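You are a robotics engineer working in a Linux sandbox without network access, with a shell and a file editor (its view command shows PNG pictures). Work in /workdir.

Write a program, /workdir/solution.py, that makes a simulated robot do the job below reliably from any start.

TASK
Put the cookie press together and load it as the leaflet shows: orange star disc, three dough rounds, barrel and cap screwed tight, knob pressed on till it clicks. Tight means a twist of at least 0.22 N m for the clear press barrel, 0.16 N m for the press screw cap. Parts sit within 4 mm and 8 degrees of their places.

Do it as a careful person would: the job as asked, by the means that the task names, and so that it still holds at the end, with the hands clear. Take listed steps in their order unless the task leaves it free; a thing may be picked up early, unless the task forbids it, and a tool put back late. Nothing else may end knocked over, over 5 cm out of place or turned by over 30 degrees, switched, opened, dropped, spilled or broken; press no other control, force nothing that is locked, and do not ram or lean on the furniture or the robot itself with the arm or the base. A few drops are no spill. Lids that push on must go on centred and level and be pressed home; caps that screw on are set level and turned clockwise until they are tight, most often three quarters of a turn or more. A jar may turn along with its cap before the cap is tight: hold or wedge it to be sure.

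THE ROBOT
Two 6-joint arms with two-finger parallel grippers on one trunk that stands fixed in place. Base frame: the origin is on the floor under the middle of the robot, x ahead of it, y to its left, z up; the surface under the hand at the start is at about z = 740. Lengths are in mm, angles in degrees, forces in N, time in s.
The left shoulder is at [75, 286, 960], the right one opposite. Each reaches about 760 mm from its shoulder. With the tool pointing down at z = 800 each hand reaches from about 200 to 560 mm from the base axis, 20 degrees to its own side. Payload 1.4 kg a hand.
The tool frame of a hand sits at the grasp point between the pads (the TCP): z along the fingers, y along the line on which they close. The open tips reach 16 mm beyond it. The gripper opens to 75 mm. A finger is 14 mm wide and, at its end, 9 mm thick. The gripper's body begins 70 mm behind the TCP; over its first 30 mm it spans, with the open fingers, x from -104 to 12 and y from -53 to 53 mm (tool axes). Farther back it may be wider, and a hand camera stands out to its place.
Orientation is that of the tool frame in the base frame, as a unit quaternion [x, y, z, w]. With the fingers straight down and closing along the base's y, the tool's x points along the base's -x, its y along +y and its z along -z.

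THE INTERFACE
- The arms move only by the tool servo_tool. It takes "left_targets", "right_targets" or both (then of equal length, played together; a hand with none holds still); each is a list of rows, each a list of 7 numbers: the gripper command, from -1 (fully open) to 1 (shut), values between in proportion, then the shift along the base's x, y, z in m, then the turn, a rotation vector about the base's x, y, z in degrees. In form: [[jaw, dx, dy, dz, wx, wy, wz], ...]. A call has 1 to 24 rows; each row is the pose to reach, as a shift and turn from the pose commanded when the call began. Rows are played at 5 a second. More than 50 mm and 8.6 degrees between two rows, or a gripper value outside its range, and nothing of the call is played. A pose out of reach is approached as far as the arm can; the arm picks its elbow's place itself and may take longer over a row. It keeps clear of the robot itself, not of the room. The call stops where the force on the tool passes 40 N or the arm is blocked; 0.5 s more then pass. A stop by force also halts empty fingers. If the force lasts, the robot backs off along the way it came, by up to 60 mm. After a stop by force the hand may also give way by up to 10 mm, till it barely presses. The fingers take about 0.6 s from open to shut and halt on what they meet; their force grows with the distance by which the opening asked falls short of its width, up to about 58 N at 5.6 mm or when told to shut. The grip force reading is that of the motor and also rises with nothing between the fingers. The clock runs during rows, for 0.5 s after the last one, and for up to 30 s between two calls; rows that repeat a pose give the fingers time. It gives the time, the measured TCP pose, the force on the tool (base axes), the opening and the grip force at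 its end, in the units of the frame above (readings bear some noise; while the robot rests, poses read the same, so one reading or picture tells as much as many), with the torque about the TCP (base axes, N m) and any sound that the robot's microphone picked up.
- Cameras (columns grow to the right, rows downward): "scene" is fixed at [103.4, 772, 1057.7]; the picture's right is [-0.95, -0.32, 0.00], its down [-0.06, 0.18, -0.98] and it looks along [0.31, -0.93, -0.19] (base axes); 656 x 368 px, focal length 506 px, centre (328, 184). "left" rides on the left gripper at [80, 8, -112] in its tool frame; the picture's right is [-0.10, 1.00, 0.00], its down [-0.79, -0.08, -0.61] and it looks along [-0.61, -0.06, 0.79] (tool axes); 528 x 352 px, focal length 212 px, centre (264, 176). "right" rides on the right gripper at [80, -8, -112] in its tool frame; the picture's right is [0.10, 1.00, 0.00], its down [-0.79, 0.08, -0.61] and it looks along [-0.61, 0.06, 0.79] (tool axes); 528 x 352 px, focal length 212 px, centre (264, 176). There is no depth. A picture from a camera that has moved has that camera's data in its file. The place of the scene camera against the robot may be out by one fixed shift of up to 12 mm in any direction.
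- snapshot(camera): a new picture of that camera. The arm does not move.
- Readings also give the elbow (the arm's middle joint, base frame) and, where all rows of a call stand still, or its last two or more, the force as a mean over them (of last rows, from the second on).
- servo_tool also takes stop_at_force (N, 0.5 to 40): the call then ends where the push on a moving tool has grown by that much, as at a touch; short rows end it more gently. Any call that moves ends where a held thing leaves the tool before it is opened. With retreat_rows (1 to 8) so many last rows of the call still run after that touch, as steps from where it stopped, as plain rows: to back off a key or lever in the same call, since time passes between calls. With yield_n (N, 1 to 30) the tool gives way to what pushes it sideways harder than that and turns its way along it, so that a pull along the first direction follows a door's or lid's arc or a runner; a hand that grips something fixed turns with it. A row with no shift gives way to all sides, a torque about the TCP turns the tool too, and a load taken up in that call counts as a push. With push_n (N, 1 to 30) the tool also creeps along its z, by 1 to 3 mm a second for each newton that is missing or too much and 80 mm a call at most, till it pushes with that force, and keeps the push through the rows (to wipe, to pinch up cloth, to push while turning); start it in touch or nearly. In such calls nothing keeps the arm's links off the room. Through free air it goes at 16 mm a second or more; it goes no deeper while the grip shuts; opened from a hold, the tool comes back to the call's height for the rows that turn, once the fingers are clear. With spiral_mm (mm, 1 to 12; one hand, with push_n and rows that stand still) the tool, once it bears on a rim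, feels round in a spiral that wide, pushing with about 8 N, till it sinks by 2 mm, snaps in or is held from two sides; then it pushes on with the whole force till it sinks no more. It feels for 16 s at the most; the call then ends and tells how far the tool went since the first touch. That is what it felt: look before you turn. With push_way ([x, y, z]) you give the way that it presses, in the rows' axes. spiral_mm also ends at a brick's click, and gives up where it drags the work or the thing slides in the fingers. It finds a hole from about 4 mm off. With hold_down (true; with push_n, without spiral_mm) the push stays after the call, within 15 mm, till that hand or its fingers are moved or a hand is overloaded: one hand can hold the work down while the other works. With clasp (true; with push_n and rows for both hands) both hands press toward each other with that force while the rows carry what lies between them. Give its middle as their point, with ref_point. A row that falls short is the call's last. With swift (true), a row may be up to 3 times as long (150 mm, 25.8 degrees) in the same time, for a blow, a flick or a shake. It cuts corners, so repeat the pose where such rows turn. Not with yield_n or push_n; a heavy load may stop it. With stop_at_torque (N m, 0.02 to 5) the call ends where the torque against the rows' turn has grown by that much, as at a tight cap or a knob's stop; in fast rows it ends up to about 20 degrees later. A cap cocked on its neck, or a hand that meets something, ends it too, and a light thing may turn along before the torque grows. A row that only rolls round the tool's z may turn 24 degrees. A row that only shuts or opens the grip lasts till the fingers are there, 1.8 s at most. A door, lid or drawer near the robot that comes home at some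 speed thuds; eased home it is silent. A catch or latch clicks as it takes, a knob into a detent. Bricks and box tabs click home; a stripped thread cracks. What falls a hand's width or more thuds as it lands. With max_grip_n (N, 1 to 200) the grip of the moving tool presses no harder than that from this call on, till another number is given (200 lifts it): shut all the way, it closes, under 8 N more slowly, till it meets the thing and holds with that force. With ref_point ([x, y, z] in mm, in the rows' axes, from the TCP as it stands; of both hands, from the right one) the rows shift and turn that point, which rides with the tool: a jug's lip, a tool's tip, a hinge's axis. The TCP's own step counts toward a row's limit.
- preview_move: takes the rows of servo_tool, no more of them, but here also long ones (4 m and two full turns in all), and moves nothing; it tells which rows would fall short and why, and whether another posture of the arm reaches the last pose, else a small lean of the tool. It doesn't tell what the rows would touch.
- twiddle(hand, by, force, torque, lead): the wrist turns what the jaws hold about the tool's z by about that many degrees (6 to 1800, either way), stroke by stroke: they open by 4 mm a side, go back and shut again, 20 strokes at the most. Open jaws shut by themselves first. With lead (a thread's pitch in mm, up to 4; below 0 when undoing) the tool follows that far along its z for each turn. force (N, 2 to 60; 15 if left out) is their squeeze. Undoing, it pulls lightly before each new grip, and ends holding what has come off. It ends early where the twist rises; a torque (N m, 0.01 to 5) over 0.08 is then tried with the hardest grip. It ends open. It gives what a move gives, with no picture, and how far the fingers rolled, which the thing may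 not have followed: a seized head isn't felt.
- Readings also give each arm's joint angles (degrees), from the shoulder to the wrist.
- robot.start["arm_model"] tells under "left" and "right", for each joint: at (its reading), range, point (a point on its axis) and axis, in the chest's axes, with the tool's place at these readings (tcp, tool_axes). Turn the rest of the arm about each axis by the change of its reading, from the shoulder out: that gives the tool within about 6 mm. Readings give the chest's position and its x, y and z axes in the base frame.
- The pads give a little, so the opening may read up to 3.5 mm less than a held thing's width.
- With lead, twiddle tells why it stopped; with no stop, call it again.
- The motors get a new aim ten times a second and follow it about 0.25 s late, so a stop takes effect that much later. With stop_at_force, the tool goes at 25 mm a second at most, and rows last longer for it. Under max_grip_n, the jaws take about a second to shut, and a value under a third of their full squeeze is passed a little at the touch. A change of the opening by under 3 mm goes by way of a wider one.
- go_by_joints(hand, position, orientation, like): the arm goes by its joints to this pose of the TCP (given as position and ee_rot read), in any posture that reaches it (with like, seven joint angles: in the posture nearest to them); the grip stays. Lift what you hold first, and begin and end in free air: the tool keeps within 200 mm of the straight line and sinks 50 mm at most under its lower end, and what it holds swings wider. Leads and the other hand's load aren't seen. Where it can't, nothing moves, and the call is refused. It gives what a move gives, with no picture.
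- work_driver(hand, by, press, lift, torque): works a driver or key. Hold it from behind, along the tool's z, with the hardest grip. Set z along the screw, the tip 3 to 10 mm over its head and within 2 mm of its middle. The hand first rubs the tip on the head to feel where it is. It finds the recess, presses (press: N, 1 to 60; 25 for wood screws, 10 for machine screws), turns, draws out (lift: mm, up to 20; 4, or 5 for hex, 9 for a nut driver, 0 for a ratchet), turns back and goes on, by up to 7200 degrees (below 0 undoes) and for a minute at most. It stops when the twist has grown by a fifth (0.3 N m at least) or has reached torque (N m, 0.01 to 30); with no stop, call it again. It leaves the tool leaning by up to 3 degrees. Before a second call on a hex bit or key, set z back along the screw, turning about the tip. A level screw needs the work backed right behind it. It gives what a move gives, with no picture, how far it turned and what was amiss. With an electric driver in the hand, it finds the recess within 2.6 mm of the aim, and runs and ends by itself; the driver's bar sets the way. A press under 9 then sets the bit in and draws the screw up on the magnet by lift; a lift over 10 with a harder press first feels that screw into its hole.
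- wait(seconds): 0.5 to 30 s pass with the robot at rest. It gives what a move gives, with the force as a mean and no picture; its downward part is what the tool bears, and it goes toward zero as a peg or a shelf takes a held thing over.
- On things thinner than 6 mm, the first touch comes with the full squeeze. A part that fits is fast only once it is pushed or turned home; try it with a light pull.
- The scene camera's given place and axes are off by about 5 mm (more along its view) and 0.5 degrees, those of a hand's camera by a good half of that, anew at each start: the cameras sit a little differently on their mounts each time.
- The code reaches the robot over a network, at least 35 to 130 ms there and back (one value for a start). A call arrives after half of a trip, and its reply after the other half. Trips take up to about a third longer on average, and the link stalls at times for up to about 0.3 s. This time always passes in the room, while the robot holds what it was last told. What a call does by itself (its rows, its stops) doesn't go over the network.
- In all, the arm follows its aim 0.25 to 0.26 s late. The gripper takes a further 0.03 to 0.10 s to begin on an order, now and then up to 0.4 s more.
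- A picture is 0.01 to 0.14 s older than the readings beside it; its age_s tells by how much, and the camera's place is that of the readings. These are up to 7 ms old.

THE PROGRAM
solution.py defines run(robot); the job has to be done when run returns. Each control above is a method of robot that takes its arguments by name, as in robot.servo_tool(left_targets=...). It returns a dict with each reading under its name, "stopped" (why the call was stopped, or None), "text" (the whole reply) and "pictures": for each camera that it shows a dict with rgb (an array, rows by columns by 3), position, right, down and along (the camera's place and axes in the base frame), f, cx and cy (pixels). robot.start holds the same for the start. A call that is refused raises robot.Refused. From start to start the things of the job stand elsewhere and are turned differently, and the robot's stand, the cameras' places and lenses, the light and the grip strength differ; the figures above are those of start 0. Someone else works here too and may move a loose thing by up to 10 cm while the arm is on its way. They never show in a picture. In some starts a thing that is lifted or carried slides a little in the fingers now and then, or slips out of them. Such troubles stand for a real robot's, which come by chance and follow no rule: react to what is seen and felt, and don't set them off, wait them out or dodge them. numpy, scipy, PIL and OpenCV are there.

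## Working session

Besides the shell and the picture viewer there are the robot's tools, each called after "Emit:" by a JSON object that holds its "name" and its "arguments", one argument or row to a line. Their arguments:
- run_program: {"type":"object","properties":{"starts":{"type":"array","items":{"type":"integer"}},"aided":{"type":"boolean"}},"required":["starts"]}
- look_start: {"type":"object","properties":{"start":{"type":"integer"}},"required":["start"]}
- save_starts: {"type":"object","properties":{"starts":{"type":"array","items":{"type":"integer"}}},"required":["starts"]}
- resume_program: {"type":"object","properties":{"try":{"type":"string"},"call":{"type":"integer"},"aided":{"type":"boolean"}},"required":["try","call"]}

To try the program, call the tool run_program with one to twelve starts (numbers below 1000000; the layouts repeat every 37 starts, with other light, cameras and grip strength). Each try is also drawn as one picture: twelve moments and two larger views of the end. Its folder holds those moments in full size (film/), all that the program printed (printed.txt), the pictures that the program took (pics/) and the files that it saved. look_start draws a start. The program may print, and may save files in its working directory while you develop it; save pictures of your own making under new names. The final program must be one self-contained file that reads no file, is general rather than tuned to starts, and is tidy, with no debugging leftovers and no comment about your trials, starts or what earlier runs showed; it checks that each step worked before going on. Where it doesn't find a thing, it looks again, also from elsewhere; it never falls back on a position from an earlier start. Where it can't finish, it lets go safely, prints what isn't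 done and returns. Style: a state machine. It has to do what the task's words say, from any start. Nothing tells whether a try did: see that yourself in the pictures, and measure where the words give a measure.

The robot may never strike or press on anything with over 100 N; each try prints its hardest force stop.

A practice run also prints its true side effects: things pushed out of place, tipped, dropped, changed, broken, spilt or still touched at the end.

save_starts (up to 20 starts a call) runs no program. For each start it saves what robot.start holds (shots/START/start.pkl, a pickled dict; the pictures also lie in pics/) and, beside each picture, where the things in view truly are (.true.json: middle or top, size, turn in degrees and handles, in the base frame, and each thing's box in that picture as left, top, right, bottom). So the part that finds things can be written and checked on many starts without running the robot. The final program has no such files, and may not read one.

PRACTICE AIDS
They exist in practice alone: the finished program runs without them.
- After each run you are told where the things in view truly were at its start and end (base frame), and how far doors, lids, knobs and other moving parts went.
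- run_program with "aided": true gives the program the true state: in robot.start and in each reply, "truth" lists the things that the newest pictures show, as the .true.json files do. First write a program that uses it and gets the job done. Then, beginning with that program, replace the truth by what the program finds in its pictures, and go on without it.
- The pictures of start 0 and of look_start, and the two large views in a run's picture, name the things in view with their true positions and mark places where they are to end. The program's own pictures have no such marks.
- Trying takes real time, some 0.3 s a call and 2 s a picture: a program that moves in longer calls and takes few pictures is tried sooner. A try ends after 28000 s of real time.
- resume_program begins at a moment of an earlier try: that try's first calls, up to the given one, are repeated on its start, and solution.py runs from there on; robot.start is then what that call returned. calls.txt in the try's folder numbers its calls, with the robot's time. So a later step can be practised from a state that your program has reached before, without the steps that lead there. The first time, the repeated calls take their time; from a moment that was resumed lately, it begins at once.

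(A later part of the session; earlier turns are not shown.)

```bash
cd /workdir; for d in runs/059*; do echo == $d; grep -E "EXAMINE|RESULT|TROUBLE|NO GRIP|SET_UP|Error|thud" $d/log.txt | sed 's/  */ /g' | cut -c1-130 | head -40; done
```

```text
== runs/059_start0
49 t107 NO GRIP cap
58 t122 EXAMINE cap q0.45 [ 518.6 -210.6 769. ] T90 h87 true [518, -199, 768] y177 T90 z727 26s
60 t149 EXAMINE cap q0.29 [ 516.7 -198.1 769. ] T90 h87 true [518, -199, 768] y177 T90 z727 24s
62 t177 SET_UPRIGHT orange disc
85 t219 EXAMINE cap q0.54 [ 527.6 -201.1 748. ] T180 h0 true [530, -203, 748] y-168 T180 z740 26s
85 t219 SET_UPRIGHT orange disc
107 t283 EXAMINE cap q0.43 [ 518.1 -207. 769. ] T90 h101 true [521, -208, 769] y11 T90 z729 24s
107 t283 SET_UPRIGHT orange disc
125 t339 EXAMINE cap q0.58 [ 524.5 -198.1 748. ] T0 h0 true [526, -200, 748] y-41 T0 z740 30s
125 t339 SET_UPRIGHT orange disc
125 t339 RESULT cap [526, -200, 748] y-41 T0 z740 False
162 t434 EXAMINE ring q0.34 [335.7 -44.7 769. ] T90 h-32 true [338, -46, 769] y56 T90 z731 21s
171 t467 EXAMINE ring q0.40 [336. -45.4 769. ] T90 h-33 true [338, -46, 769] y56 T90 z731 23s
173 t492 EXAMINE ring q0.38 [335.9 -45.6 769. ] T90 h-33 true [338, -46, 769] y56 T90 z731 20s
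175 t513 SET_UPRIGHT orange disc
195 t545 EXAMINE ring q0.52 [339.2 -47.1 751.5] T180 h0 true [340, -47, 752] y154 T180 z740 31s
195 t545 SET_UPRIGHT orange disc
217 t609 EXAMINE ring q0.38 [331.2 -53.6 769. ] T90 h-34 true [332, -54, 769] y56 T90 z731 29s
217 t609 SET_UPRIGHT orange disc
236 t670 EXAMINE ring q0.52 [337.3 -48.8 751.5] T180 h0 true [338, -49, 752] y154 T180 z740 35s
236 t670 SET_UPRIGHT orange disc
257 t733 EXAMINE ring q0.42 [325.2 -64.3 769. ] T90 h-33 true [327, -65, 769] y56 T90 z728 31s
259 t764 EXAMINE ring q0.44 [325. -64.8 769. ] T90 h-33 true [327, -65, 769] y56 T90 z728 30s
259 t764 SET_UPRIGHT orange disc
279 t825 EXAMINE ring q0.54 [339.5 -47.6 751.5] T180 h0 true [340, -48, 753] y-179 T177 z739 32s
279 t825 SET_UPRIGHT orange disc
299 t886 EXAMINE ring q0.43 [329.3 -55.3 769. ] T90 h-33 true [331, -56, 769] y56 T90 z729 23s
299 t886 SET_UPRIGHT orange disc
319 t941 EXAMINE ring q0.53 [340.7 -45.2 751.5] T180 h0 true [342, -45, 752] y-172 T180 z740 33s
319 t941 SET_UPRIGHT orange disc
339 t1003 EXAMINE ring q0.40 [325.6 -61.4 769. ] T90 h-32 true [327, -62, 768] y58 T90 z732 32s
339 t1003 SET_UPRIGHT orange disc
362 t1071 EXAMINE ring q0.52 [337.4 -49.2 751.5] T180 h0 true [338, -49, 752] y-153 T180 z740 38s
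362 t1071 TROUBLE the ring keeps falling over
365 t1104 EXAMINE ring q0.53 [337.2 -49.3 751.5] T180 h0 true [338, -49, 752] y-153 T180 z740 38s
367 t1135 SET_UPRIGHT orange disc
387 t1167 EXAMINE ring q0.41 [329. -55.5 769. ] T90 h-32 true [331, -56, 769] y56 T90 z736 24s
387 t1167 TROUBLE the ring keeps falling over
390 t1194 EXAMINE ring q0.42 [328.7 -54.6 769. ] T90 h-32 true [331, -56, 769] y56 T90 z736 19s
392 t1215 SET_UPRIGHT orange disc
== runs/059_start1
58 t142 NO GRIP cap
67 t155 EXAMINE cap q0.42 [ 453.6 -136.1 769. ] T90 h-87 true [430, -109, 769] y118 T90 z734 25s
69 t182 EXAMINE cap q0.38 [ 436.6 -105.2 769. ] T90 h28 true [430, -109, 769] y118 T90 z734 21s
71 t204 EXAMINE cap q0.55 [ 413.1 -137.5 769. ] T90 h91 true [430, -109, 769] y118 T90 z734 15s
73 t221 EXAMINE cap q0.33 [ 523.9 -258.3 769. ] T90 h-112 true [430, -109, 769] y118 T90 z734 20s
73 t221 TROUBLE the cap doesn't come to rest
76 t245 EXAMINE cap q0.34 [ 512.9 -275.2 748. ] T180 h0 true [430, -109, 769] y118 T90 z734 17s
78 t265 EXAMINE cap q0.33 [ 521.1 -288.9 769. ] T90 h-42 true [430, -109, 769] y118 T90 z734 20s
81 t291 EXAMINE cap q0.23 [ 485.4 -271.1 769. ] T90 h-0 true [430, -109, 769] y118 T90 z734 22s
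85 t318 EXAMINE cap q0.36 [ 500.8 -278.8 769. ] T90 h-7 true [430, -109, 769] y118 T90 z734 16s
87 t337 EXAMINE cap q0.25 [ 497.9 -269.4 769. ] T90 h142 true [430, -109, 769] y118 T90 z734 21s
89 t363 SET_UPRIGHT orange disc
91 t368 EXAMINE cap q0.25 [ 503.5 -262.6 748. ] T180 h0 true [430, -109, 769] y118 T90 z734 24s
95 t398 EXAMINE cap q0.63 [ 492.4 -301.2 769. ] T90 h90 true [430, -109, 769] y118 T90 z734 15s
95 t398 TROUBLE there is no way to take the cap
98 t418 EXAMINE cap q0.31 [ 522.5 -284.7 769. ] T90 h-43 true [430, -109, 769] y118 T90 z734 13s
100 t435 EXAMINE cap q0.23 [ 483.8 -280.1 769. ] T90 h26 true [430, -109, 769] y118 T90 z734 17s
104 t457 EXAMINE cap q0.37 [ 505.7 -268.5 748. ] T180 h0 true [430, -109, 769] y118 T90 z734 16s
106 t476 EXAMINE cap q0.29 [ 502.7 -259. 769. ] T90 h103 true [430, -109, 769] y118 T90 z734 20s
108 t501 SET_UPRIGHT orange disc
110 t506 EXAMINE cap q0.34 [ 515.6 -276.7 748. ] T180 h0 true [430, -109, 769] y118 T90 z734 18s
113 t534 EXAMINE cap q0.40 [ 477.6 -195.7 769. ] T90 h180 true [430, -109, 769] y118 T90 z734 21s
116 t562 EXAMINE cap q0.22 [ 474.6 -247.2 769. ] T90 h82 true [430, -109, 769] y118 T90 z734 25s
120 t592 EXAMINE cap q0.35 [ 501.8 -275.7 769. ] T90 h-5 true [430, -109, 769] y118 T90 z734 16s
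122 t611 EXAMINE cap q0.41 [ 514.9 -240.4 769. ] T90 h98 true [430, -109, 769] y118 T90 z734 23s
125 t641 EXAMINE cap q0.35 [ 475. -227.2 769. ] T90 h88 true [430, -109, 769] y118 T90 z734 20s
129 t668 TROUBLE the fingers met something on their way to the cap
132 t676 EXAMINE cap q0.31 [ 513.6 -253.5 769. ] T90 h66 true [430, -109, 768] y118 T90 z732 20s
134 t701 EXAMINE cap q0.33 [ 444.8 -307.3 769. ] T90 h92 true [430, -109, 768] y118 T90 z732 21s
136 t726 EXAMINE cap q0.34 [ 528.1 -285.1 769. ] T90 h105 true [430, -109, 768] y118 T90 z732 16s
138 t746 EXAMINE cap q0.19 [ 478.2 -266.1 769. ] T90 h-168 true [430, -109, 768] y118 T90 z732 22s
142 t773 EXAMINE cap q0.34 [ 502.3 -278.6 769. ] T90 h-2 true [430, -109, 768] y118 T90 z732 8s
142 t773 TROUBLE the cap doesn't come to rest
145 t787 EXAMINE cap q0.27 [ 484.3 -262.8 769. ] T90 h-33 true [430, -109, 768] y118 T90 z732 17s
147 t807 EXAMINE cap q0.31 [ 513.9 -257.2 769. ] T90 h96 true [430, -109, 768] y118 T90 z732 19s
149 t831 EXAMINE cap q0.38 [ 440.2 -310.9 769. ] T90 h89 true [430, -109, 768] y118 T90 z732 13s
151 t848 EXAMINE cap q0.54 [ 439.9 -303.3 769. ] T90 h91 true [430, -109, 768] y118 T90 z732 15s
153 t867 SET_UPRIGHT orange disc
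156 t876 EXAMINE cap q0.30 [ 504.3 -239.5 769. ] T90 h-80 true [430, -109, 768] y118 T90 z732 20s
159 t905 EXAMINE cap q0.32 [ 477.9 -194.2 769. ] T90 h-0 true [430, -109, 768] y118 T90 z732 16s
== runs/059_start5
55 t131 NO GRIP cap
64 t145 EXAMINE cap q0.28 [ 596.2 -208.6 769. ] T90 h115 true [600, -208, 769] y25 T90 z728 20s
66 t167 EXAMINE cap q0.36 [ 595.5 -209.2 769. ] T90 h-64 true [600, -208, 769] y25 T90 z728 24s
68 t195 SET_UPRIGHT orange disc
71 t204 EXAMINE cap q0.35 [ 596.9 -205.1 769. ] T90 h114 true [600, -208, 769] y25 T90 z728 17s
78 t248 TROUBLE Error TypeError("'NoneType' object is not subscriptable")
TypeError: 'NoneType' object is not subscriptable
83 t266 EXAMINE cap q0.35 [ 596. -208.5 769. ] T90 h-64 true [600, -208, 769] y25 T90 z728 17s
85 t287 SET_UPRIGHT orange disc
109 t349 EXAMINE cap q0.34 [ 412.9 -268.6 769. ] T90 h92 true [533, -216, 769] y175 T90 z735 23s
111 t377 EXAMINE cap q0.29 [ 532.1 -225.7 769. ] T90 h103 true [533, -216, 769] y175 T90 z735 18s
113 t398 EXAMINE cap q0.32 [ 532.4 -216.3 769. ] T90 h-95 true [533, -216, 769] y175 T90 z735 20s
113 t398 SET_UPRIGHT orange disc
133 t449 EXAMINE cap q0.59 [ 566. -217.3 748. ] T0 h0 true [568, -216, 748] y-96 T0 z740 20s
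133 t449 SET_UPRIGHT orange disc
133 t449 RESULT cap [568, -216, 748] y-96 T0 z740 False
144 t487 TROUBLE (setup) the right hand lost its load
149 t494 EXAMINE ring q0.37 [453.8 -90.1 769. ] T90 h93 true [533, -62, 752] y61 T0 z740 25s
151 t520 EXAMINE ring q0.52 [530.7 -62.3 751.5] T0 h0 true [533, -62, 752] y61 T0 z740 28s
153 t549 EXAMINE ring q0.50 [531. -63.6 751.5] T0 h0 true [533, -62, 752] y61 T0 z740 34s
155 t580 SET_UPRIGHT orange disc
155 t580 RESULT ring [533, -62, 752] y61 T0 z740 False
189 t640 EXAMINE cocoa round q0.36 [425.2 29.7 759.5] T90 h-125 true [428, 33, 760] y145 T90 z733 10s
191 t651 EXAMINE cocoa round q0.35 [427.5 32.7 759.5] T90 h55 true [428, 33, 760] y145 T90 z733 10s
194 t671 SET_UPRIGHT orange disc
216 t714 EXAMINE cocoa round q0.72 [435.4 36.4 752. ] T0 h0 true [436, 37, 752] y89 T180 z740 12s
216 t714 SET_UPRIGHT orange disc
216 t714 RESULT cocoa round [436, 37, 752] y89 T180 z740 False
246 t774 EXAMINE barrel q0.20 [321.8 31.5 764. ] T90 h11 true [315, 9, 764] y-170 T90 z739 56s
250 t809 EXAMINE barrel q0.15 [515.8 370.7 764. ] T90 h97 true [315, 9, 764] y-170 T90 z739 41s
252 t843 EXAMINE barrel q0.15 [297.5 53.7 764. ] T90 h-90 true [315, 9, 764] y-170 T90 z739 38s
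254 t876 EXAMINE barrel q0.35 [313.6 6.9 764. ] T90 h100 true [315, 9, 764] y-170 T90 z739 34s
256 t908 EXAMINE barrel q0.20 [310.5 19.5 764. ] T90 h-81 true [315, 9, 764] y-170 T90 z739 42s
260 t942 EXAMINE barrel q0.16 [510.1 363.2 764. ] T90 h-167 true [315, 9, 764] y-170 T90 z739 38s
262 t976 EXAMINE barrel q0.20 [311. 19.2 764. ] T90 h-79 true [315, 9, 764] y-170 T90 z739 53s
264 t1009 EXAMINE barrel q0.18 [328.1 -74.3 764. ] T90 h98 true [315, 9, 764] y-170 T90 z739 48s
266 t1041 EXAMINE barrel q0.20 [313.9 25.3 764. ] T90 h-170 true [315, 9, 764] y-170 T90 z739 44s
268 t1074 EXAMINE barrel q0.42 [315.9 8.2 764. ] T90 h100 true [315, 9, 764] y-170 T90 z739 40s
270 t1106 EXAMINE barrel q0.24 [308.3 32.9 764. ] T90 h93 true [315, 9, 764] y-170 T90 z739 34s
274 t1142 EXAMINE barrel q0.21 [526.1 360.4 764. ] T90 h97 true [315, 9, 764] y-170 T90 z739 42s
== runs/059_start6
48 t102 NO GRIP cap
57 t115 EXAMINE cap q0.38 [ 279.8 -225.8 769. ] T90 h35 true [275, -224, 769] y125 T90 z740 25s
59 t142 EXAMINE cap q0.20 [ 285.6 -209. 748. ] T0 h0 true [275, -224, 769] y125 T90 z740 23s
63 t169 EXAMINE cap q0.31 [ 543.3 -202.2 769. ] T90 h110 true [275, -224, 769] y125 T90 z740 9s
65 t182 EXAMINE cap q0.34 [ 547.5 -231.3 769. ] T90 h-32 true [275, -224, 769] y125 T90 z740 19s
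67 t206 EXAMINE cap q0.54 [ 555.3 -211.2 769. ] T90 h-122 true [275, -224, 769] y125 T90 z740 20s
67 t206 TROUBLE the cap doesn't come to rest
70 t232 EXAMINE cap q0.36 [ 529.2 -204.1 769. ] T90 h-43 true [275, -224, 769] y125 T90 z740 18s
72 t254 EXAMINE cap q0.24 [447.4 -84.1 769. ] T90 h-45 true [275, -224, 769] y125 T90 z740 15s
76 t275 EXAMINE cap q0.32 [ 529.6 -219.8 748. ] T180 h0 true [275, -224, 769] y125 T90 z740 10s
78 t289 EXAMINE cap q0.36 [ 530.5 -234. 769. ] T90 h-93 true [275, -224, 769] y125 T90 z740 22s
80 t315 SET_UPRIGHT orange disc
83 t323 EXAMINE cap q0.41 [ 684.7 -222.4 769. ] T90 h92 true [275, -224, 769] y125 T90 z740 24s
83 t323 TROUBLE there is no way to take the cap
85 t350 EXAMINE cap q0.34 [ 673. -224.3 769. ] T90 h96 true [275, -224, 769] y125 T90 z740 21s
88 t379 SET_UPRIGHT orange disc
88 t379 TROUBLE there is no way to take the cap
91 t386 EXAMINE cap q0.27 [ 648.1 -235.1 769. ] T90 h97 true [275, -224, 769] y125 T90 z740 20s
93 t408 EXAMINE cap q0.32 [ 672.6 -216.2 769. ] T90 h-85 true [275, -224, 769] y125 T90 z740 13s
95 t423 EXAMINE cap q0.24 [ 682.1 -114.9 769. ] T90 h130 true [275, -224, 769] y125 T90 z740 13s
99 t441 EXAMINE cap q0.34 [ 546.1 -203. 769. ] T90 h107 true [275, -224, 769] y125 T90 z740 13s
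101 t458 EXAMINE cap q0.35 [ 487.7 -169.1 769. ] T90 h-179 true [275, -224, 769] y125 T90 z740 17s
101 t458 TROUBLE the cap doesn't come to rest
104 t481 EXAMINE cap q0.40 [ 546.6 -204.4 769. ] T90 h70 true [275, -224, 769] y125 T90 z740 17s
106 t502 EXAMINE cap q0.34 [ 541.1 -236.7 769. ] T90 h-51 true [275, -224, 769] y125 T90 z740 22s
109 t531 EXAMINE cap q0.29 [ 675.6 -227.7 769. ] T90 h-98 true [275, -224, 769] y125 T90 z740 22s
111 t558 EXAMINE cap q0.23 [ 678.5 -203.1 769. ] T90 h-79 true [275, -224, 769] y125 T90 z740 21s
115 t585 EXAMINE cap q0.30 [ 547.4 -202.7 769. ] T90 h105 true [275, -224, 769] y125 T90 z740 11s
115 t585 TROUBLE the cap doesn't come to rest
118 t602 EXAMINE cap q0.34 [ 488.2 -167.6 769. ] T90 h-179 true [275, -224, 769] y125 T90 z740 22s
120 t629 EXAMINE cap q0.36 [ 540.9 -202.7 769. ] T90 h70 true [275, -224, 769] y125 T90 z740 23s
122 t655 EXAMINE cap q0.35 [ 550.5 -207.2 769. ] T90 h18 true [275, -224, 769] y125 T90 z740 21s
125 t684 SET_UPRIGHT orange disc
125 t684 TROUBLE there is no way to take the cap
128 t690 EXAMINE cap q0.41 [ 484.5 -157. 769. ] T90 h-0 true [275, -224, 769] y125 T90 z740 26s
130 t720 EXAMINE cap q0.34 [ 539.1 -200.4 769. ] T90 h-115 true [275, -224, 769] y125 T90 z740 20s
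132 t744 EXAMINE cap q0.34 [ 553.9 -215.1 769. ] T90 h-163 true [275, -224, 769] y125 T90 z740 21s
134 t771 EXAMINE cap q0.32 [ 529.7 -232.7 769. ] T90 h-93 true [275, -224, 769] y125 T90 z740 14s
134 t771 TROUBLE the cap doesn't come to rest
137 t790 EXAMINE cap q0.42 [ 486.4 -172.2 769. ] T90 h-177 true [275, -224, 769] y125 T90 z740 19s
```

```bash
cd /workdir; ls; wc -l src/*; ls dev; cat solution.py
```

```text
dev
pics
runs
shots
solution.py
src
start0
tmp
  144 src/a_geometry.py
  177 src/b_shapes.py
  272 src/c_vision.py
  201 src/d_world.py
  225 src/e_hands.py
  336 src/f_plan.py
  648 src/g_job.py
 2003 total
__pycache__
ba0.py
bare.py
base.py
brief.sh
build.sh
cal0.py
col0.py
depth.py
drops.py
ed.py
fing0.py
fing1.py
fit0.py
fit1.py
fit2.py
flips.py
harness.py
hullprobe.py
kin.py
kin0.py
lag.py
mont.py
press.py
prof.py
replay.py
rz.py
seq.py
show.py
stub.py
sum.sh
sum2.sh
tcover.py
tdough.py
tdough2.py
tfill.py
tinsp.py
tload.py
tplan.py
tplan2.py
tright.py
truecam.py
truths.py
tsurvey.py
tvisit.py
xarm.py
import sys; sys.path.insert(0,'/workdir/dev')
from flips import collect
def run(robot): collect(robot)
```

```bash
cd /workdir; cat src/a_geometry.py src/b_shapes.py
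```

```text
"""Put the cookie press together and load it, with two arms and their hand cameras.

Lengths are in mm and angles in degrees. A pose is a point and a matrix whose columns are the
tool's axes. The arms' readings are somewhat off, so the program fits their errors to the parts
it sees, and lines each carried part up with the press in one and the same picture.
"""
import contextlib
import copy
import itertools
import math
from collections import Counter
from typing import NamedTuple

import cv2
import numpy as np
from scipy.spatial.transform import Rotation

TABLE = 740.0
AHEAD, LEFT, UP = np.eye(3)
DOWN = np.diag([-1.0, 1.0, -1.0])


class Trouble(Exception):
    """A step did not work out."""


# ---------------------------------------------------------------- geometry

def turn(vector):
    """The rotation matrix of a rotation vector."""
    x, y, z = (math.radians(v) for v in vector)
    angle = math.sqrt(x * x + y * y + z * z) + 1e-12
    cross = np.array([[0, -z, y], [z, 0, -x], [-y, x, 0]]) / angle
    return np.eye(3) + math.sin(angle) * cross + (1 - math.cos(angle)) * cross @ cross


def turn_of(matrix):
    return Rotation.from_matrix(matrix).as_rotvec(degrees=True)


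def attitude(yaw, pitch=0.0):
    """Tool axes with the fingers pitched from straight down toward the direction yaw."""
    return turn([0, 0, yaw]) @ turn([0, -pitch, 0]) @ DOWN


def bearing(vector):
    return math.degrees(math.atan2(vector[1], vector[0]))


def apart(a, b):
    """Distance as seen from above."""
    return math.hypot(a[0] - b[0], a[1] - b[1])


def about(axis, angle):
    """A rotation about x, y or z."""
    c, s = math.cos(math.radians(angle)), math.sin(math.radians(angle))
    rows = ([[1, 0, 0], [0, c, -s], [0, s, c]], [[c, 0, s], [0, 1, 0], [-s, 0, c]],
            [[c, -s, 0], [s, c, 0], [0, 0, 1]])
    return np.array(rows[axis])


class Kinematics:
    """One arm's links, and the errors that lie between its readings and its true pose.

    The errors are a shift and a lean of its base, six joint offsets and the sag of three joints.
    """

    LOW = np.array([-148.0, -88, 2, -88, 2, -118])
    HIGH = np.array([173.0, 118, 160, 88, 178, 118])
    UPPER, FORE, FORE_UP, WRIST, HAND, HAND_OUT = 264.0, 245.0, 60.0, 74.05, 166.3, 44.05
    USUAL = np.array([0.0] * 12 + [0.04, 0.05, 0.45])
    SPREAD = np.array([6, 6, 4, 0.6, 0.6, 0.1] + [0.8, 1, 1, 1.5, 1.5, 1.5] + [0.04, 0.12, 0.25])

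    def __init__(self, side):
        self.side = side
        self.base = np.array([60.0, 300.0 * side, 960.0])
        self.errors = self.USUAL.copy()

    def chain(self, q):
        """Tool point, tool axes and the places of the joints for these joint angles."""
        s = self.side
        plane = about(2, -s * q[0])
        shoulder = self.base + plane[:, 0] * 20
        elbow = shoulder + plane @ about(1, q[1])[:, 2] * self.UPPER
        fore = plane @ about(1, q[1] + q[2] - 90)
        wrist = elbow + fore @ [self.FORE, 0, self.FORE_UP]
        link = fore @ about(1, q[3])
        knuckle = wrist + link[:, 0] * self.WRIST
        axes = (link @ about(2, s * (q[4] - 90)) @ about(0, -s * q[5]))[:, ::-1] * [-1, 1, 1]
        tcp = knuckle + axes @ [self.HAND_OUT, 0, self.HAND]
        return tcp, axes, (shoulder, elbow, wrist, knuckle)

    def joints(self, tcp, axes):
        """The inverse of chain; None out of reach."""
        s = self.side
        knuckle = tcp - axes @ [self.HAND_OUT, 0, self.HAND] - self.base
        heading = bearing(knuckle)
        local = about(2, -heading) @ axes
        swing = math.degrees(math.asin(max(-1, min(1, local[1, 2]))))
        pitch = math.atan2(-local[2, 2], local[0, 2])
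        out = math.hypot(knuckle[0], knuckle[1]) - 20 - self.WRIST * math.cos(pitch)
        up = knuckle[2] + self.WRIST * math.sin(pitch)
        span, fore = math.hypot(out, up), math.hypot(self.FORE, self.FORE_UP)
        if not 60 < span < self.UPPER + fore:
            return None
        lift = math.acos((self.UPPER**2 + span**2 - fore**2) / (2 * self.UPPER * span))
        upper = math.atan2(out, up) - lift
        lower = math.atan2(self.FORE_UP, self.FORE) - math.atan2(
            up - self.UPPER * math.cos(upper), out - self.UPPER * math.sin(upper))
        rest = (about(1, math.degrees(pitch)) @ about(2, swing)).T @ local[:, 1]
        return np.array([-s * heading, math.degrees(upper), math.degrees(lower - upper) + 90,
                         math.degrees(pitch - lower), 90 + s * swing, -s * bearing(rest[1:])])

    def true_pose(self, q, errors=None):
        errors = self.errors if errors is None else errors
        _, axes, (shoulder, elbow, wrist, knuckle) = self.chain(q)
        weights = [(14.0, (shoulder + elbow) / 2), (10.0, (elbow + wrist) / 2),
                   (6.0, knuckle), (9.0, knuckle + axes[:, 2] * 75)]
        outward = (shoulder - self.base) / 20
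        bent = q + errors[6:12]
        for k, joint in enumerate((shoulder, elbow, wrist)):
            moment = sum(weight * (at - joint) for weight, at in weights[k:]) @ outward / 1000
            bent[k + 1] += errors[12 + k] * moment
        tcp, axes, _ = self.chain(bent)
        lean = turn(errors[3:6])
        return self.base + errors[:3] + lean @ (tcp - self.base), lean @ axes

    def solve(self, tcp, axes, rounds=3):
        """The joint readings at which the tool truly has this pose; None out of reach."""
        aim, aim_axes = tcp, axes
        for _ in range(rounds):
            q = self.joints(aim, aim_axes)
            if q is None:
                return None
            got, got_axes = self.true_pose(q)
            aim, aim_axes = aim + tcp - got, axes @ got_axes.T @ aim_axes
        return self.joints(aim, aim_axes)

    def slack(self, q):
        """How far the joints are from their limits."""
        return -90.0 if q is None else float(min((q - self.LOW).min(), (self.HIGH - q).min()))


# ---------------------------------------------------------------- the parts

class Shape:
    """A body of revolution, with heights counted from its foot.

    solids are tubes (inner radius, outer radius, from, to), rims the circles (radius, height)
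    that show as edges, underside those that show only from beneath, and walls the see-through
    tubes. tilts are those at which it comes to lie when it topples.
    """

    def __init__(self, solids, rims, walls=(), underside=(), tilts=(90,)):
        self.solids, self.rims, self.walls = list(solids), list(rims), list(walls)
        self.underside, self.tilts = list(underside), tilts
        self.radius = max(tube[1] for tube in self.solids)
        self.height = max(tube[3] for tube in self.solids)

    def stacked(self, other, height):
        def raised(tubes):
            return [(a, b, low + height, high + height) for a, b, low, high in tubes]
        return Shape(self.solids + raised(other.solids),
                     self.rims + [(r, z + height) for r, z in other.rims],
                     self.walls + raised(other.walls), self.underside)

    def postures(self, place):
        """Bodies that stand or lie on a place in all the ways they can."""
        for tilt in (0, *self.tilts):
            for heading in range(0, 360, 20) if tilt % 180 else (0,):
                axes = about(2, heading) @ about(1, tilt)
                yield Body(self, place - Body(self, np.zeros(3), axes).base, axes)


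class Body:
    """A shape at a place."""

    def __init__(self, shape, foot, axes=np.eye(3)):
        self.shape, self.foot, self.axes = shape, np.array(foot, float), axes

    @property
    def middle(self):
        return self.foot + self.axes[:, 2] * self.shape.height / 2

    @property
    def tilt(self):
        return math.degrees(math.acos(max(-1, min(1, self.axes[2, 2]))))

    @property
    def toppled(self):
        return self.tilt > 30

    @property
    def upturned(self):
        return self.tilt > 150

    @property
    def base(self):
        """The point under its middle that is level with its lowest point."""
        lowest = min(height * self.axes[2, 2] - radius * math.sin(math.radians(self.tilt))
                     for _, radius, *ends in self.shape.solids for height in ends)
        return np.append(self.middle[:2], self.foot[2] + lowest)

    def moved(self, twist):
        """Shifted by the twist's first half and turned about the middle by its second."""
        rotation = turn(twist[3:])
        foot = self.middle + twist[:3] + rotation @ (self.foot - self.middle)
        return Body(self.shape, foot, rotation @ self.axes)

    def placed(self, origin, axes):
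        """This body, given in a frame at that pose, in the frame around it."""
        return Body(self.shape, origin + axes @ self.foot, axes @ self.axes)

    def within(self, origin, axes):
        return Body(self.shape, (self.foot - origin) @ axes, axes.T @ self.axes)

    def circle(self, radius, height, count):
        angles = np.arange(count) * 2 * np.pi / count
        outward = np.column_stack([np.cos(angles), np.sin(angles), 0 * angles])
        return self.foot + (radius * outward + height * UP) @ self.axes.T

    def columns(self):
        """Upright cylinders (x, y, radius, top) that enclose the body."""
        lean = math.sin(math.radians(self.tilt))
        points = [(self.foot + height * self.axes[:, 2], radius)
                  for _, radius, low, high in self.shape.solids for height in (low, high)[self.tilt < 6:]]
        return [(x, y, radius, z + radius * lean) for (x, y, z), radius in points]

    def hides(self, points, eye):
        start = (points - self.foot) @ self.axes
        ray = (eye - self.foot) @ self.axes - start + 1e-6
        nearest = -(start * ray)[:, :2].sum(1) / (ray[:, :2] ** 2).sum(1)
        hidden = np.zeros(len(points), bool)
        for inner, outer, low, high in self.shape.solids:
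            ends = np.sort((np.array([[low + 1], [high - 1]]) - start[:, 2]) / ray[:, 2], 0).clip(0, 1)
            along = np.vstack([ends, nearest.clip(*ends)])
            off = np.linalg.norm(start[:, :2] + along[..., None] * ray[:, :2], axis=2)
            hidden |= (ends[1] > ends[0]) & (off[2] < outer - 1) & (off[:2].max(0) > inner + 1)
        return hidden

    def contour(self, eye):
        """Points on the edges that show from the eye, and the edges' directions there."""
        axis, points, tangents = self.axes[:, 2], [], []
        x, y, z = (eye - self.foot) @ self.axes
        for radius, height in self.shape.rims + self.shape.underside * bool(z < 0):
            circle = self.circle(radius, height, int(16 + 1.4 * radius))
            points.append(circle)
            tangents.append(np.cross(axis, circle - self.foot) / radius)
        for _, radius, low, high in self.shape.solids + self.shape.walls:
            if high - low > 8 and math.hypot(x, y) > 2 * radius:
                heights = np.arange(low + 2.5, high - 2, 3.5)[:, None]
                for side in (-1, 1):
                    angle = math.atan2(y, x) + side * math.acos(radius / math.hypot(x, y))
                    offset = self.axes @ [radius * math.cos(angle), radius * math.sin(angle), 0]
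                    points.append(self.foot + offset + heights * axis)
                    tangents.append(0 * heights + axis)
        points, tangents = np.vstack(points), np.vstack(tangents)
        shows = ~self.hides(points, eye)
        return points[shows], tangents[shows]


def _kind(name, d): return next((k for k in VIVID + PLAIN if k.name == name), None) or (lambda k: (k.__dict__.update(d), k)[1])(Kind.__new__(Kind))  # DEV
class Kind:
    """A sort of part and how it looks.

    marks are the level circles by which it is first spotted. Its colour, taken on the circle
    patch if it has one, is log(red / green), log(green / blue) and log brightness, all against
    the table's. It stands this high above the table, give or take the doubt.
    """

    def __init__(self, name, shape, marks, patch=None, colour=(0, 0, 0), shade=0.3, stands=0.0, doubt=0.2):
        self.name, self.shape, self.marks, self.patch = name, shape, marks, patch
        self.colour = np.float32(colour)
        self.spread = np.float32([*(0.06 + 0.25 * np.abs(colour[:2])), shade])
        self.level, self.doubt = TABLE + stands, doubt

    def __reduce__(self): return (_kind, (self.name, self.__dict__))  # DEV

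    def likeness(self, colours):
        off = (colours - self.colour) ** 2 @ self.spread**-2
        return 1 / (1 + (off / 6) ** 2)

    def topped(self, part, height):
        """The kind that this one becomes with a part put in at that height."""
        radius, z = part.marks[0]
        marks = [(radius, z + height), RING.marks[1]] if part in (BARREL, CAP) else self.marks
        return Kind("press", self.shape.stacked(part.shape, height), marks)


DISC_SHAPE = Shape([(0, 23.5, 0, 5)], [(23.5, 4.4), (23.5, 0.4)], tilts=())
DISC, BLUE, YELLOW = (
    Kind(name, DISC_SHAPE, [(23.5, 4.4)], (20, 5), colour, stands=18, doubt=0.4)
    for name, colour in (("orange disc", (0.56, 0.7, 0.33)), ("blue disc", (-0.4, -0.47, 0)),
                         ("yellow disc", (0.15, 1.05, 0.32))))
ROUND_SHAPE = Shape([(0, 19.5, 0, 24)], [(19.4, 22.3), (19.4, 2)])
COCOA, VANILLA = (
    Kind(name, ROUND_SHAPE, [(19.3, 23)], (12, 24), colour, stands=2, doubt=4)
    for name, colour in (("cocoa round", (0.31, 0.28, -0.67)), ("vanilla round", (0.1, 0.28, 0.32))))
KNOB = Kind("knob", Shape([(0, 11, 0, 14), (0, 18, 14, 24), (0, 14, 24, 28)],
                          [(11, 0.3), (17.6, 14), (17.7, 24), (13.7, 28)],
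                          underside=[(4.3, 0), (11, 14)], tilts=(63, 90, 180)),
            [(17.7, 24)], (10, 28), (1.03, 0.11, 0.18))
CAP = Kind("cap", Shape([(6, 29, 0, 16)], [(28.5, 15.7), (29, 0.3), (8, 17), (6, 14.5)],
                        underside=[(24.7, 0.3)], tilts=(90, 180)),
           [(28.5, 15.7), (7, 16)], (18, 17), (0.02, 0.04, 0), shade=0.5)
RING = Kind("ring", Shape([(24.7, 29, 0, 23), (20, 26, 0, 8)],
                          [(26.2, 24), (24.7, 22), (28.5, 23.3), (29, 0), (20, 7.7)],
                          underside=[(20, 0.3)], tilts=(90, 180)),
            [(25.5, 23), (28.5, 23.3)], (24, 24), (0.01, 0.04, -0.45), shade=0.8)
PLUNGER = Kind("plunger", Shape([(0, 20.5, 0, 10), (0, 5.5, 10, 78), (0, 4, 78, 90)],
                                [(20.4, 9.6), (20.4, 0.3), (5.5, 10), (5.5, 77.7), (3.7, 89.5)], tilts=(102,)),
               [(20.4, 9.6)], (14, 10), (0.02, 0.04, 0.28), shade=0.15)
BARREL = Kind("barrel", Shape([(21.3, 24, 0, 13), (21.3, 24, 75, 95)],
                              [(21.6, 94.7), (23.7, 94.7), (23.8, 75), (21.3, 75), (21.2, 13),
                               (24, 13), (24, 1)], [(21.3, 24, 13, 75)]),
              [(22.5, 94.7), (21.2, 13)], (22.6, 95), (0.01, 0.03, 0.2))
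VIVID = (DISC, BLUE, YELLOW, KNOB)
PLAIN = (COCOA, COCOA, VANILLA, CAP, RING, PLUNGER, BARREL)
```

```bash
cd /workdir; cat src/c_vision.py
```

```text
# ---------------------------------------------------------------- pictures

CELL = 2.5

# Tool x, distance outward from the pad, and tool z, along a finger's edges as its camera sees them.
FINGER_EDGES = ([(7.16, 1.94, 14), (8.27, 6.19, -15.04), (9.83, 19.56, -51.12), (13.19, 18.1, -58)],
                [(-7.93, 0, 13), (-36.9, 0, -30)])
FINGER_CORNERS = np.array([(7, 0, 16), (7, 3, 16), (-8, 0, 16), (-8, 3, 16), (10, 21, -51),
                           (-62, 0, -58), (13, 0, -58), (13, 21, -58)], float)
PALM_CORNERS = np.array(list(itertools.product((-60, 14), (-56, 56), (-58, -104))), float)


def on_finger(points, side, width):
    return (np.array(points, float) + [0, width / 2, 0]) * [1, side, 1]


def edge_field(image, scale=1):
    """Edge strength from 0 to 1, as a vector at twice the angle of the edge's normal."""
    image = cv2.resize(image.astype(np.float32), None, fx=scale, fy=scale, interpolation=cv2.INTER_CUBIC)
    image = cv2.GaussianBlur(image, (0, 0), 0.55 * scale)
    gx, gy = (cv2.Sobel(image, -1, k, 1 - k, scale=scale / 8) for k in (1, 0))
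    xx, yy, xy = (cv2.transform(a, np.full((1, 3), 1 / 3)) for a in (gx * gx, gy * gy, gx * gy))
    size = np.sqrt(xx + yy) + 1e-3
    norm = size * (cv2.dilate(size, np.ones((2 * scale + 1,) * 2)) + 4)
    return np.dstack([(xx - yy) / norm, 2 * xy / norm])


def sample(image, pixels):
    pixels = np.asarray(pixels, np.float32) - 0.5
    return cv2.remap(image, pixels, None, cv2.INTER_LINEAR)


def disk(radius):
    reach = int(radius / CELL)
    x, y = np.mgrid[-reach:reach + 1, -reach:reach + 1]
    return (np.hypot(x, y) <= radius / CELL).astype(np.uint8)


def annulus(radius):
    """Weights on a circle in the grid, and twice the angle round it."""
    reach = int(radius / CELL) + 2
    y, x = np.mgrid[-reach:reach + 1, -reach:reach + 1]
    weights = np.exp(-((np.hypot(x, y) - radius / CELL) / 0.7) ** 2)
    return np.float32(weights / weights.sum()), np.float32(2 * np.arctan2(y, x))


class Grid:
    """Cells on the table, all over the work area or only round a point; rows run along x."""

    def __init__(self, around=(0, 0), reach=1000):
        self.x = np.arange(max(150, around[0] - reach), min(860, around[0] + reach), CELL, np.float32)
        self.y = np.arange(max(-400, around[1] - reach), min(440, around[1] + reach), CELL, np.float32)

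    def distance_from(self, point):
        return np.sqrt((self.x[:, None] - float(point[0])) ** 2 + (self.y - float(point[1])) ** 2)

    def peak(self, values):
        """The cell with the highest value, and its place on the table."""
        row, column = np.unravel_index(values.argmax(), values.shape)
        return (row, column), np.array([self.x[row], self.y[column], TABLE], float)

    def read(self, values, points):
        rows = ((points[..., 0] - self.x[0]) / CELL).round().astype(int).clip(0, len(self.x) - 1)
        columns = ((points[..., 1] - self.y[0]) / CELL).round().astype(int).clip(0, len(self.y) - 1)
        return values[rows, columns]


def shifts(*pairs):
    """Twists that shift along each direction by its span."""
    return np.array([[*(span * np.asarray(way)), 0, 0, 0] for way, span in pairs])


def leans(*pairs):
    return np.roll(shifts(*pairs), 3, axis=1)


def camera_pose(picture):
    return np.array(picture["position"]), np.column_stack([picture[k] for k in ("right", "down", "along")])


class View:
    """A picture of a hand camera, and where it was taken from."""

    def __init__(self, hand, picture):
        self.hand, self.rgb, self.width = hand, picture["rgb"], hand.width
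        self.focal, self.centre = picture["f"], np.array([picture["cx"], picture["cy"]])
        self.told, self.load, self.white, self.sightings = camera_pose(picture), hand.load, None, []
        self.locate()
        self.slopes = np.column_stack([self.shift_by(error) for error in np.eye(len(hand.arm.errors))])
        self.free = np.ones(self.rgb.shape[:2], np.uint8)
        for corners in [PALM_CORNERS] + [on_finger(FINGER_CORNERS, s, self.width) for s in (-1, 1)]:
            pixels = self.project(self.tcp + corners @ self.tool.T)
            cv2.fillConvexPoly(self.free, cv2.convexHull(pixels.astype(np.int32)), 0)
        self.free = cv2.erode(self.free, np.ones((9, 9)))

    def locate(self):
        """Work out the camera's true pose by what is known of the arm's errors."""
        point, axes = self.hand.told_mount
        tool = self.told[1] @ axes.T
        self.q = self.hand.arm.joints(self.told[0] - tool @ point, tool)
        self.tcp, self.tool = self.hand.arm.true_pose(self.q)
        self.eye, self.axes = self.tcp + self.tool @ self.hand.eye, self.tool @ axes

    def shift_by(self, error):
        """How the camera shifts and turns with an error of the arm."""
        tcp, tool = self.hand.arm.true_pose(self.q, self.hand.arm.errors + 0.1 * error)
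        return 10 * np.append(tcp + tool @ self.hand.eye - self.eye, turn_of(tool @ self.tool.T))

    def project(self, points):
        x, y, z = self.axes.T @ (points - self.eye).reshape(-1, 3).T
        scale = self.focal / np.maximum(z, 1)
        pixels = np.column_stack([self.centre[0] + scale * x, self.centre[1] + scale * y])
        return pixels.reshape(*points.shape[:-1], 2)

    def shows(self, points, past_fingers=False):
        """Which points lie in the picture and are not behind the gripper or its load."""
        pixels = self.project(points)
        free = np.ones_like(self.free) if past_fingers else self.free
        shown = sample(free, pixels[None])[0] > 0
        if self.load is not None and not past_fingers:
            shown &= ~self.load.placed(self.tcp, self.tool).hides(points, self.eye)
        return shown

    def table_colour(self):
        """The median colour of the middle of the table; None if little of it shows."""
        points = np.array(list(itertools.product(range(350, 610, 8), range(-240, 240, 8), [TABLE])))
        points = points[self.shows(points)]
        if len(points) > 100:
            return np.median(sample(self.rgb, self.project(points)[None])[0], axis=0)
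        return None

    def balance(self):
        """Take the table's colour for white, at this picture's brightness."""
        colour, white = self.table_colour(), self.hand.white
        self.white = white if colour is None else white * np.clip(colour[1] / white[1], 0.8, 1.25)

    def tint(self, colours):
        logs = np.log((colours + np.float32(8)) / np.float32(self.white + 8))
        red, green, blue = np.moveaxis(logs, -1, 0)
        return np.stack([red - green, green - blue, np.maximum(np.maximum(red, green), blue)], -1)

    def likeness(self, kind, body):
        """How well a body's colour agrees with its kind's, from 0 to 1; close by, the hand may shade it."""
        if kind.patch is None:
            return 1.0
        points = body.circle(kind.patch[0], kind.patch[1] - 5 * body.toppled, 24)
        points = points[self.shows(points) & (body.toppled | ~body.hides(points, self.eye))]
        if len(points) < 6:
            return 0.0
        tint = self.tint(np.median(sample(self.rgb, self.project(points)[None])[0], axis=0))
        shadows = (0, 0.15, 0.3) if body.toppled or np.linalg.norm(body.middle - self.tcp) < 130 else (0,)
        return float(kind.likeness(tint + np.outer(shadows, (0, 0, 1))).max())

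    def filling(self, body, mouth):
        """The kind whose colour shows on a body's top, down in a tube with its mouth on this point."""
        points = np.vstack([body.circle(radius, body.shape.height, 3 * radius) for radius in range(6, 19, 2)])
        crossing = points + (self.eye - points) * (mouth[2] - points[0, 2]) / (self.eye[2] - points[0, 2])
        points = points[(np.linalg.norm(crossing - mouth, axis=1) < 19) & self.shows(points)]
        if not len(points):
            return None
        tints = self.tint(sample(self.rgb, self.project(points)[None])[0])
        warmth = tints[:, 0] + tints[:, 1]
        unshaded = np.median(tints[warmth >= np.median(warmth)], axis=0) + [0, 0, 0.4]
        return min((DISC, COCOA, VANILLA, RING), key=lambda kind: (unshaded - kind.colour) ** 2 @ [16, 16, 1])

    def overhead(self, grid, height):
        """The level at this height as if seen from above, and what shows of it."""
        corner = np.array([grid.x[0], grid.y[0], height]) - self.eye
        lens = np.array([[self.focal, 0, self.centre[0] - 0.5], [0, self.focal, self.centre[1] - 0.5], UP])
        warp = lens @ self.axes.T @ np.column_stack([CELL * LEFT, CELL * AHEAD, corner])
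        image, shown = (cv2.warpPerspective(source, warp, (len(grid.y), len(grid.x)),
                                            flags=cv2.WARP_INVERSE_MAP | cv2.INTER_LINEAR)
                        for source in (self.rgb, self.free))
        rows, columns = np.ogrid[:len(grid.x), :len(grid.y)]
        shown[warp[2, 0] * columns + warp[2, 1] * rows < -warp[2, 2]] = 0
        return image, cv2.erode(shown, np.ones((3, 3))).astype(np.float32)

    def nearness(self, grid):
        """A weight that falls off for cells far from the camera."""
        return np.minimum(1, 300**2 / (grid.distance_from(self.eye) ** 2 + float(self.eye[2] - TABLE) ** 2))

    def evidence(self, kind, level, grid):
        """A map of how much each place looks like a part of this kind, and a map of its weight."""
        score, weight, colour = 1.0, 1.0, 1.0
        for radius, height in kind.marks:
            image, shown = self.overhead(grid, level + height)
            field = edge_field(image) * shown[..., None]
            ring, angle = annulus(radius)
            share = cv2.filter2D(shown, -1, ring)
            found = (cv2.filter2D(field[..., 0], -1, ring * np.cos(angle))
                     + cv2.filter2D(field[..., 1], -1, ring * np.sin(angle)))
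            score = score * cv2.dilate(found.clip(0) / np.maximum(share, 0.7), np.ones((2, 2)))
            weight = (share > 0.7) * np.float32(weight)
        if kind.patch:
            image, _ = self.overhead(grid, level + kind.patch[1])
            colour = cv2.filter2D(kind.likeness(self.tint(image)), -1, annulus(kind.patch[0])[0])
        return score ** (1 / len(kind.marks)) * colour * weight, weight * self.nearness(grid)

    def signs(self, kind, grid, others):
        """A map of how much each place looks as if a part of this kind lay there, in whatever way."""
        height = TABLE + kind.shape.radius / 2
        image, shown = self.overhead(grid, height)
        cells = np.stack(np.broadcast_arrays(grid.x[:, None], grid.y, height), -1).reshape(-1, 3)
        for other in others:
            shown *= cv2.erode(np.float32(~other.hides(cells, self.eye)).reshape(shown.shape), disk(8))
        field = edge_field(image) * shown[..., None]
        spread = max(kind.shape.radius, kind.shape.height / 3) / CELL * 0.7
        bends = (cv2.GaussianBlur(np.linalg.norm(field, axis=2), (0, 0), spread)
                 - np.linalg.norm(cv2.GaussianBlur(field, (0, 0), spread), axis=2))
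        colour = kind.likeness(self.tint(image)) if kind.patch else 1.0
        return bends * cv2.GaussianBlur(colour * shown, (0, 0), spread) * self.nearness(grid)

    def align(self, points, tangents, motions, masked=True):
        """How much of each motion, from -1 to 1, lays these edge points best on the picture's edges.

        Also gives the mean edge strength found.
        """
        pixels = self.project(points)
        way = self.project(points + 0.1 * tangents) - pixels
        angle = 2 * np.arctan2(way[:, 1], way[:, 0])
        normals = -np.column_stack([np.cos(angle), np.sin(angle)]) / len(points)
        reach = np.array([np.abs(self.project(points + m) - pixels).max() for m in motions])
        low = np.maximum(pixels.min(0) - reach.sum() - 6, 0).astype(int)
        high = (pixels.max(0) + reach.sum() + 6).astype(int)
        crop = np.s_[low[1]:high[1], low[0]:high[0]]
        field = edge_field(self.rgb[crop], 2)
        if masked:
            field *= self.free[crop].repeat(2, 0).repeat(2, 1)[..., None]

        def scores(amounts):
            moved = np.float32(points) + np.tensordot(np.float32(amounts), np.float32(motions), 1)
            return np.tensordot(sample(field, (self.project(moved) - low) * 2), normals, 2)

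        counts = np.ceil(reach / max(0.9, (np.prod(2 * reach + 1) / 10000) ** (1 / len(reach))))
        grid = np.array(list(itertools.product(*(np.linspace(-1, 1, 2 * int(n) + 1) for n in counts))))
        best = grid[np.argmax(scores(grid) - 0.02 * (grid**2).sum(1))]
        around = np.array(list(itertools.product((0, -1, 1), repeat=len(motions)))) / counts
        for step in np.repeat([0.6, 0.3, 0.15, 0.07], 3):
            found = scores(best + step * around)
            best = best + step * around[found.argmax()]
        return best, float(found.max())

    def fit(self, body, twists, others=(), held=False):
        """Move a body, by up to these twists, till it matches the picture.

        Gives the moved body and its mean edge strength, which is 0 if too little of it shows.
        """
        for scale in (1, 0.2):
            points, tangents = body.contour(self.eye)
            shown = self.shows(points, held)
            for other in others:
                shown &= ~other.hides(points, self.eye)
            if shown.mean() < (0.3 if self.load else 0.6) or shown.sum() < 30:
                return body, 0.0
            points, tangents = points[shown], tangents[shown]
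            motions = [t[:3] + np.cross(np.radians(t[3:]), points - body.middle) for t in twists * scale]
            amounts, score = self.align(points, tangents, np.array(motions), not held)
            body = body.moved(amounts @ twists * scale)
        return body, score

    def finger_offset(self):
        """How far the fingers appear from where they are expected, in tool axes."""
        points, tangents = [], []
        for side, edge in itertools.product((-1, 1), FINGER_EDGES):
            corners = on_finger(edge, side, self.width) @ self.tool.T + self.tcp
            for a, b in zip(corners, corners[1:]):
                points += list(np.linspace(a, b, int(np.linalg.norm(b - a) / 2.5) + 2)[1:-1])
                tangents += [(b - a) / np.linalg.norm(b - a)] * (len(points) - len(tangents))
        motions = 8 * self.tool.T[:, None] * np.ones((len(points), 1))
        return 8 * self.align(np.array(points), np.array(tangents), motions, masked=False)[0]
```

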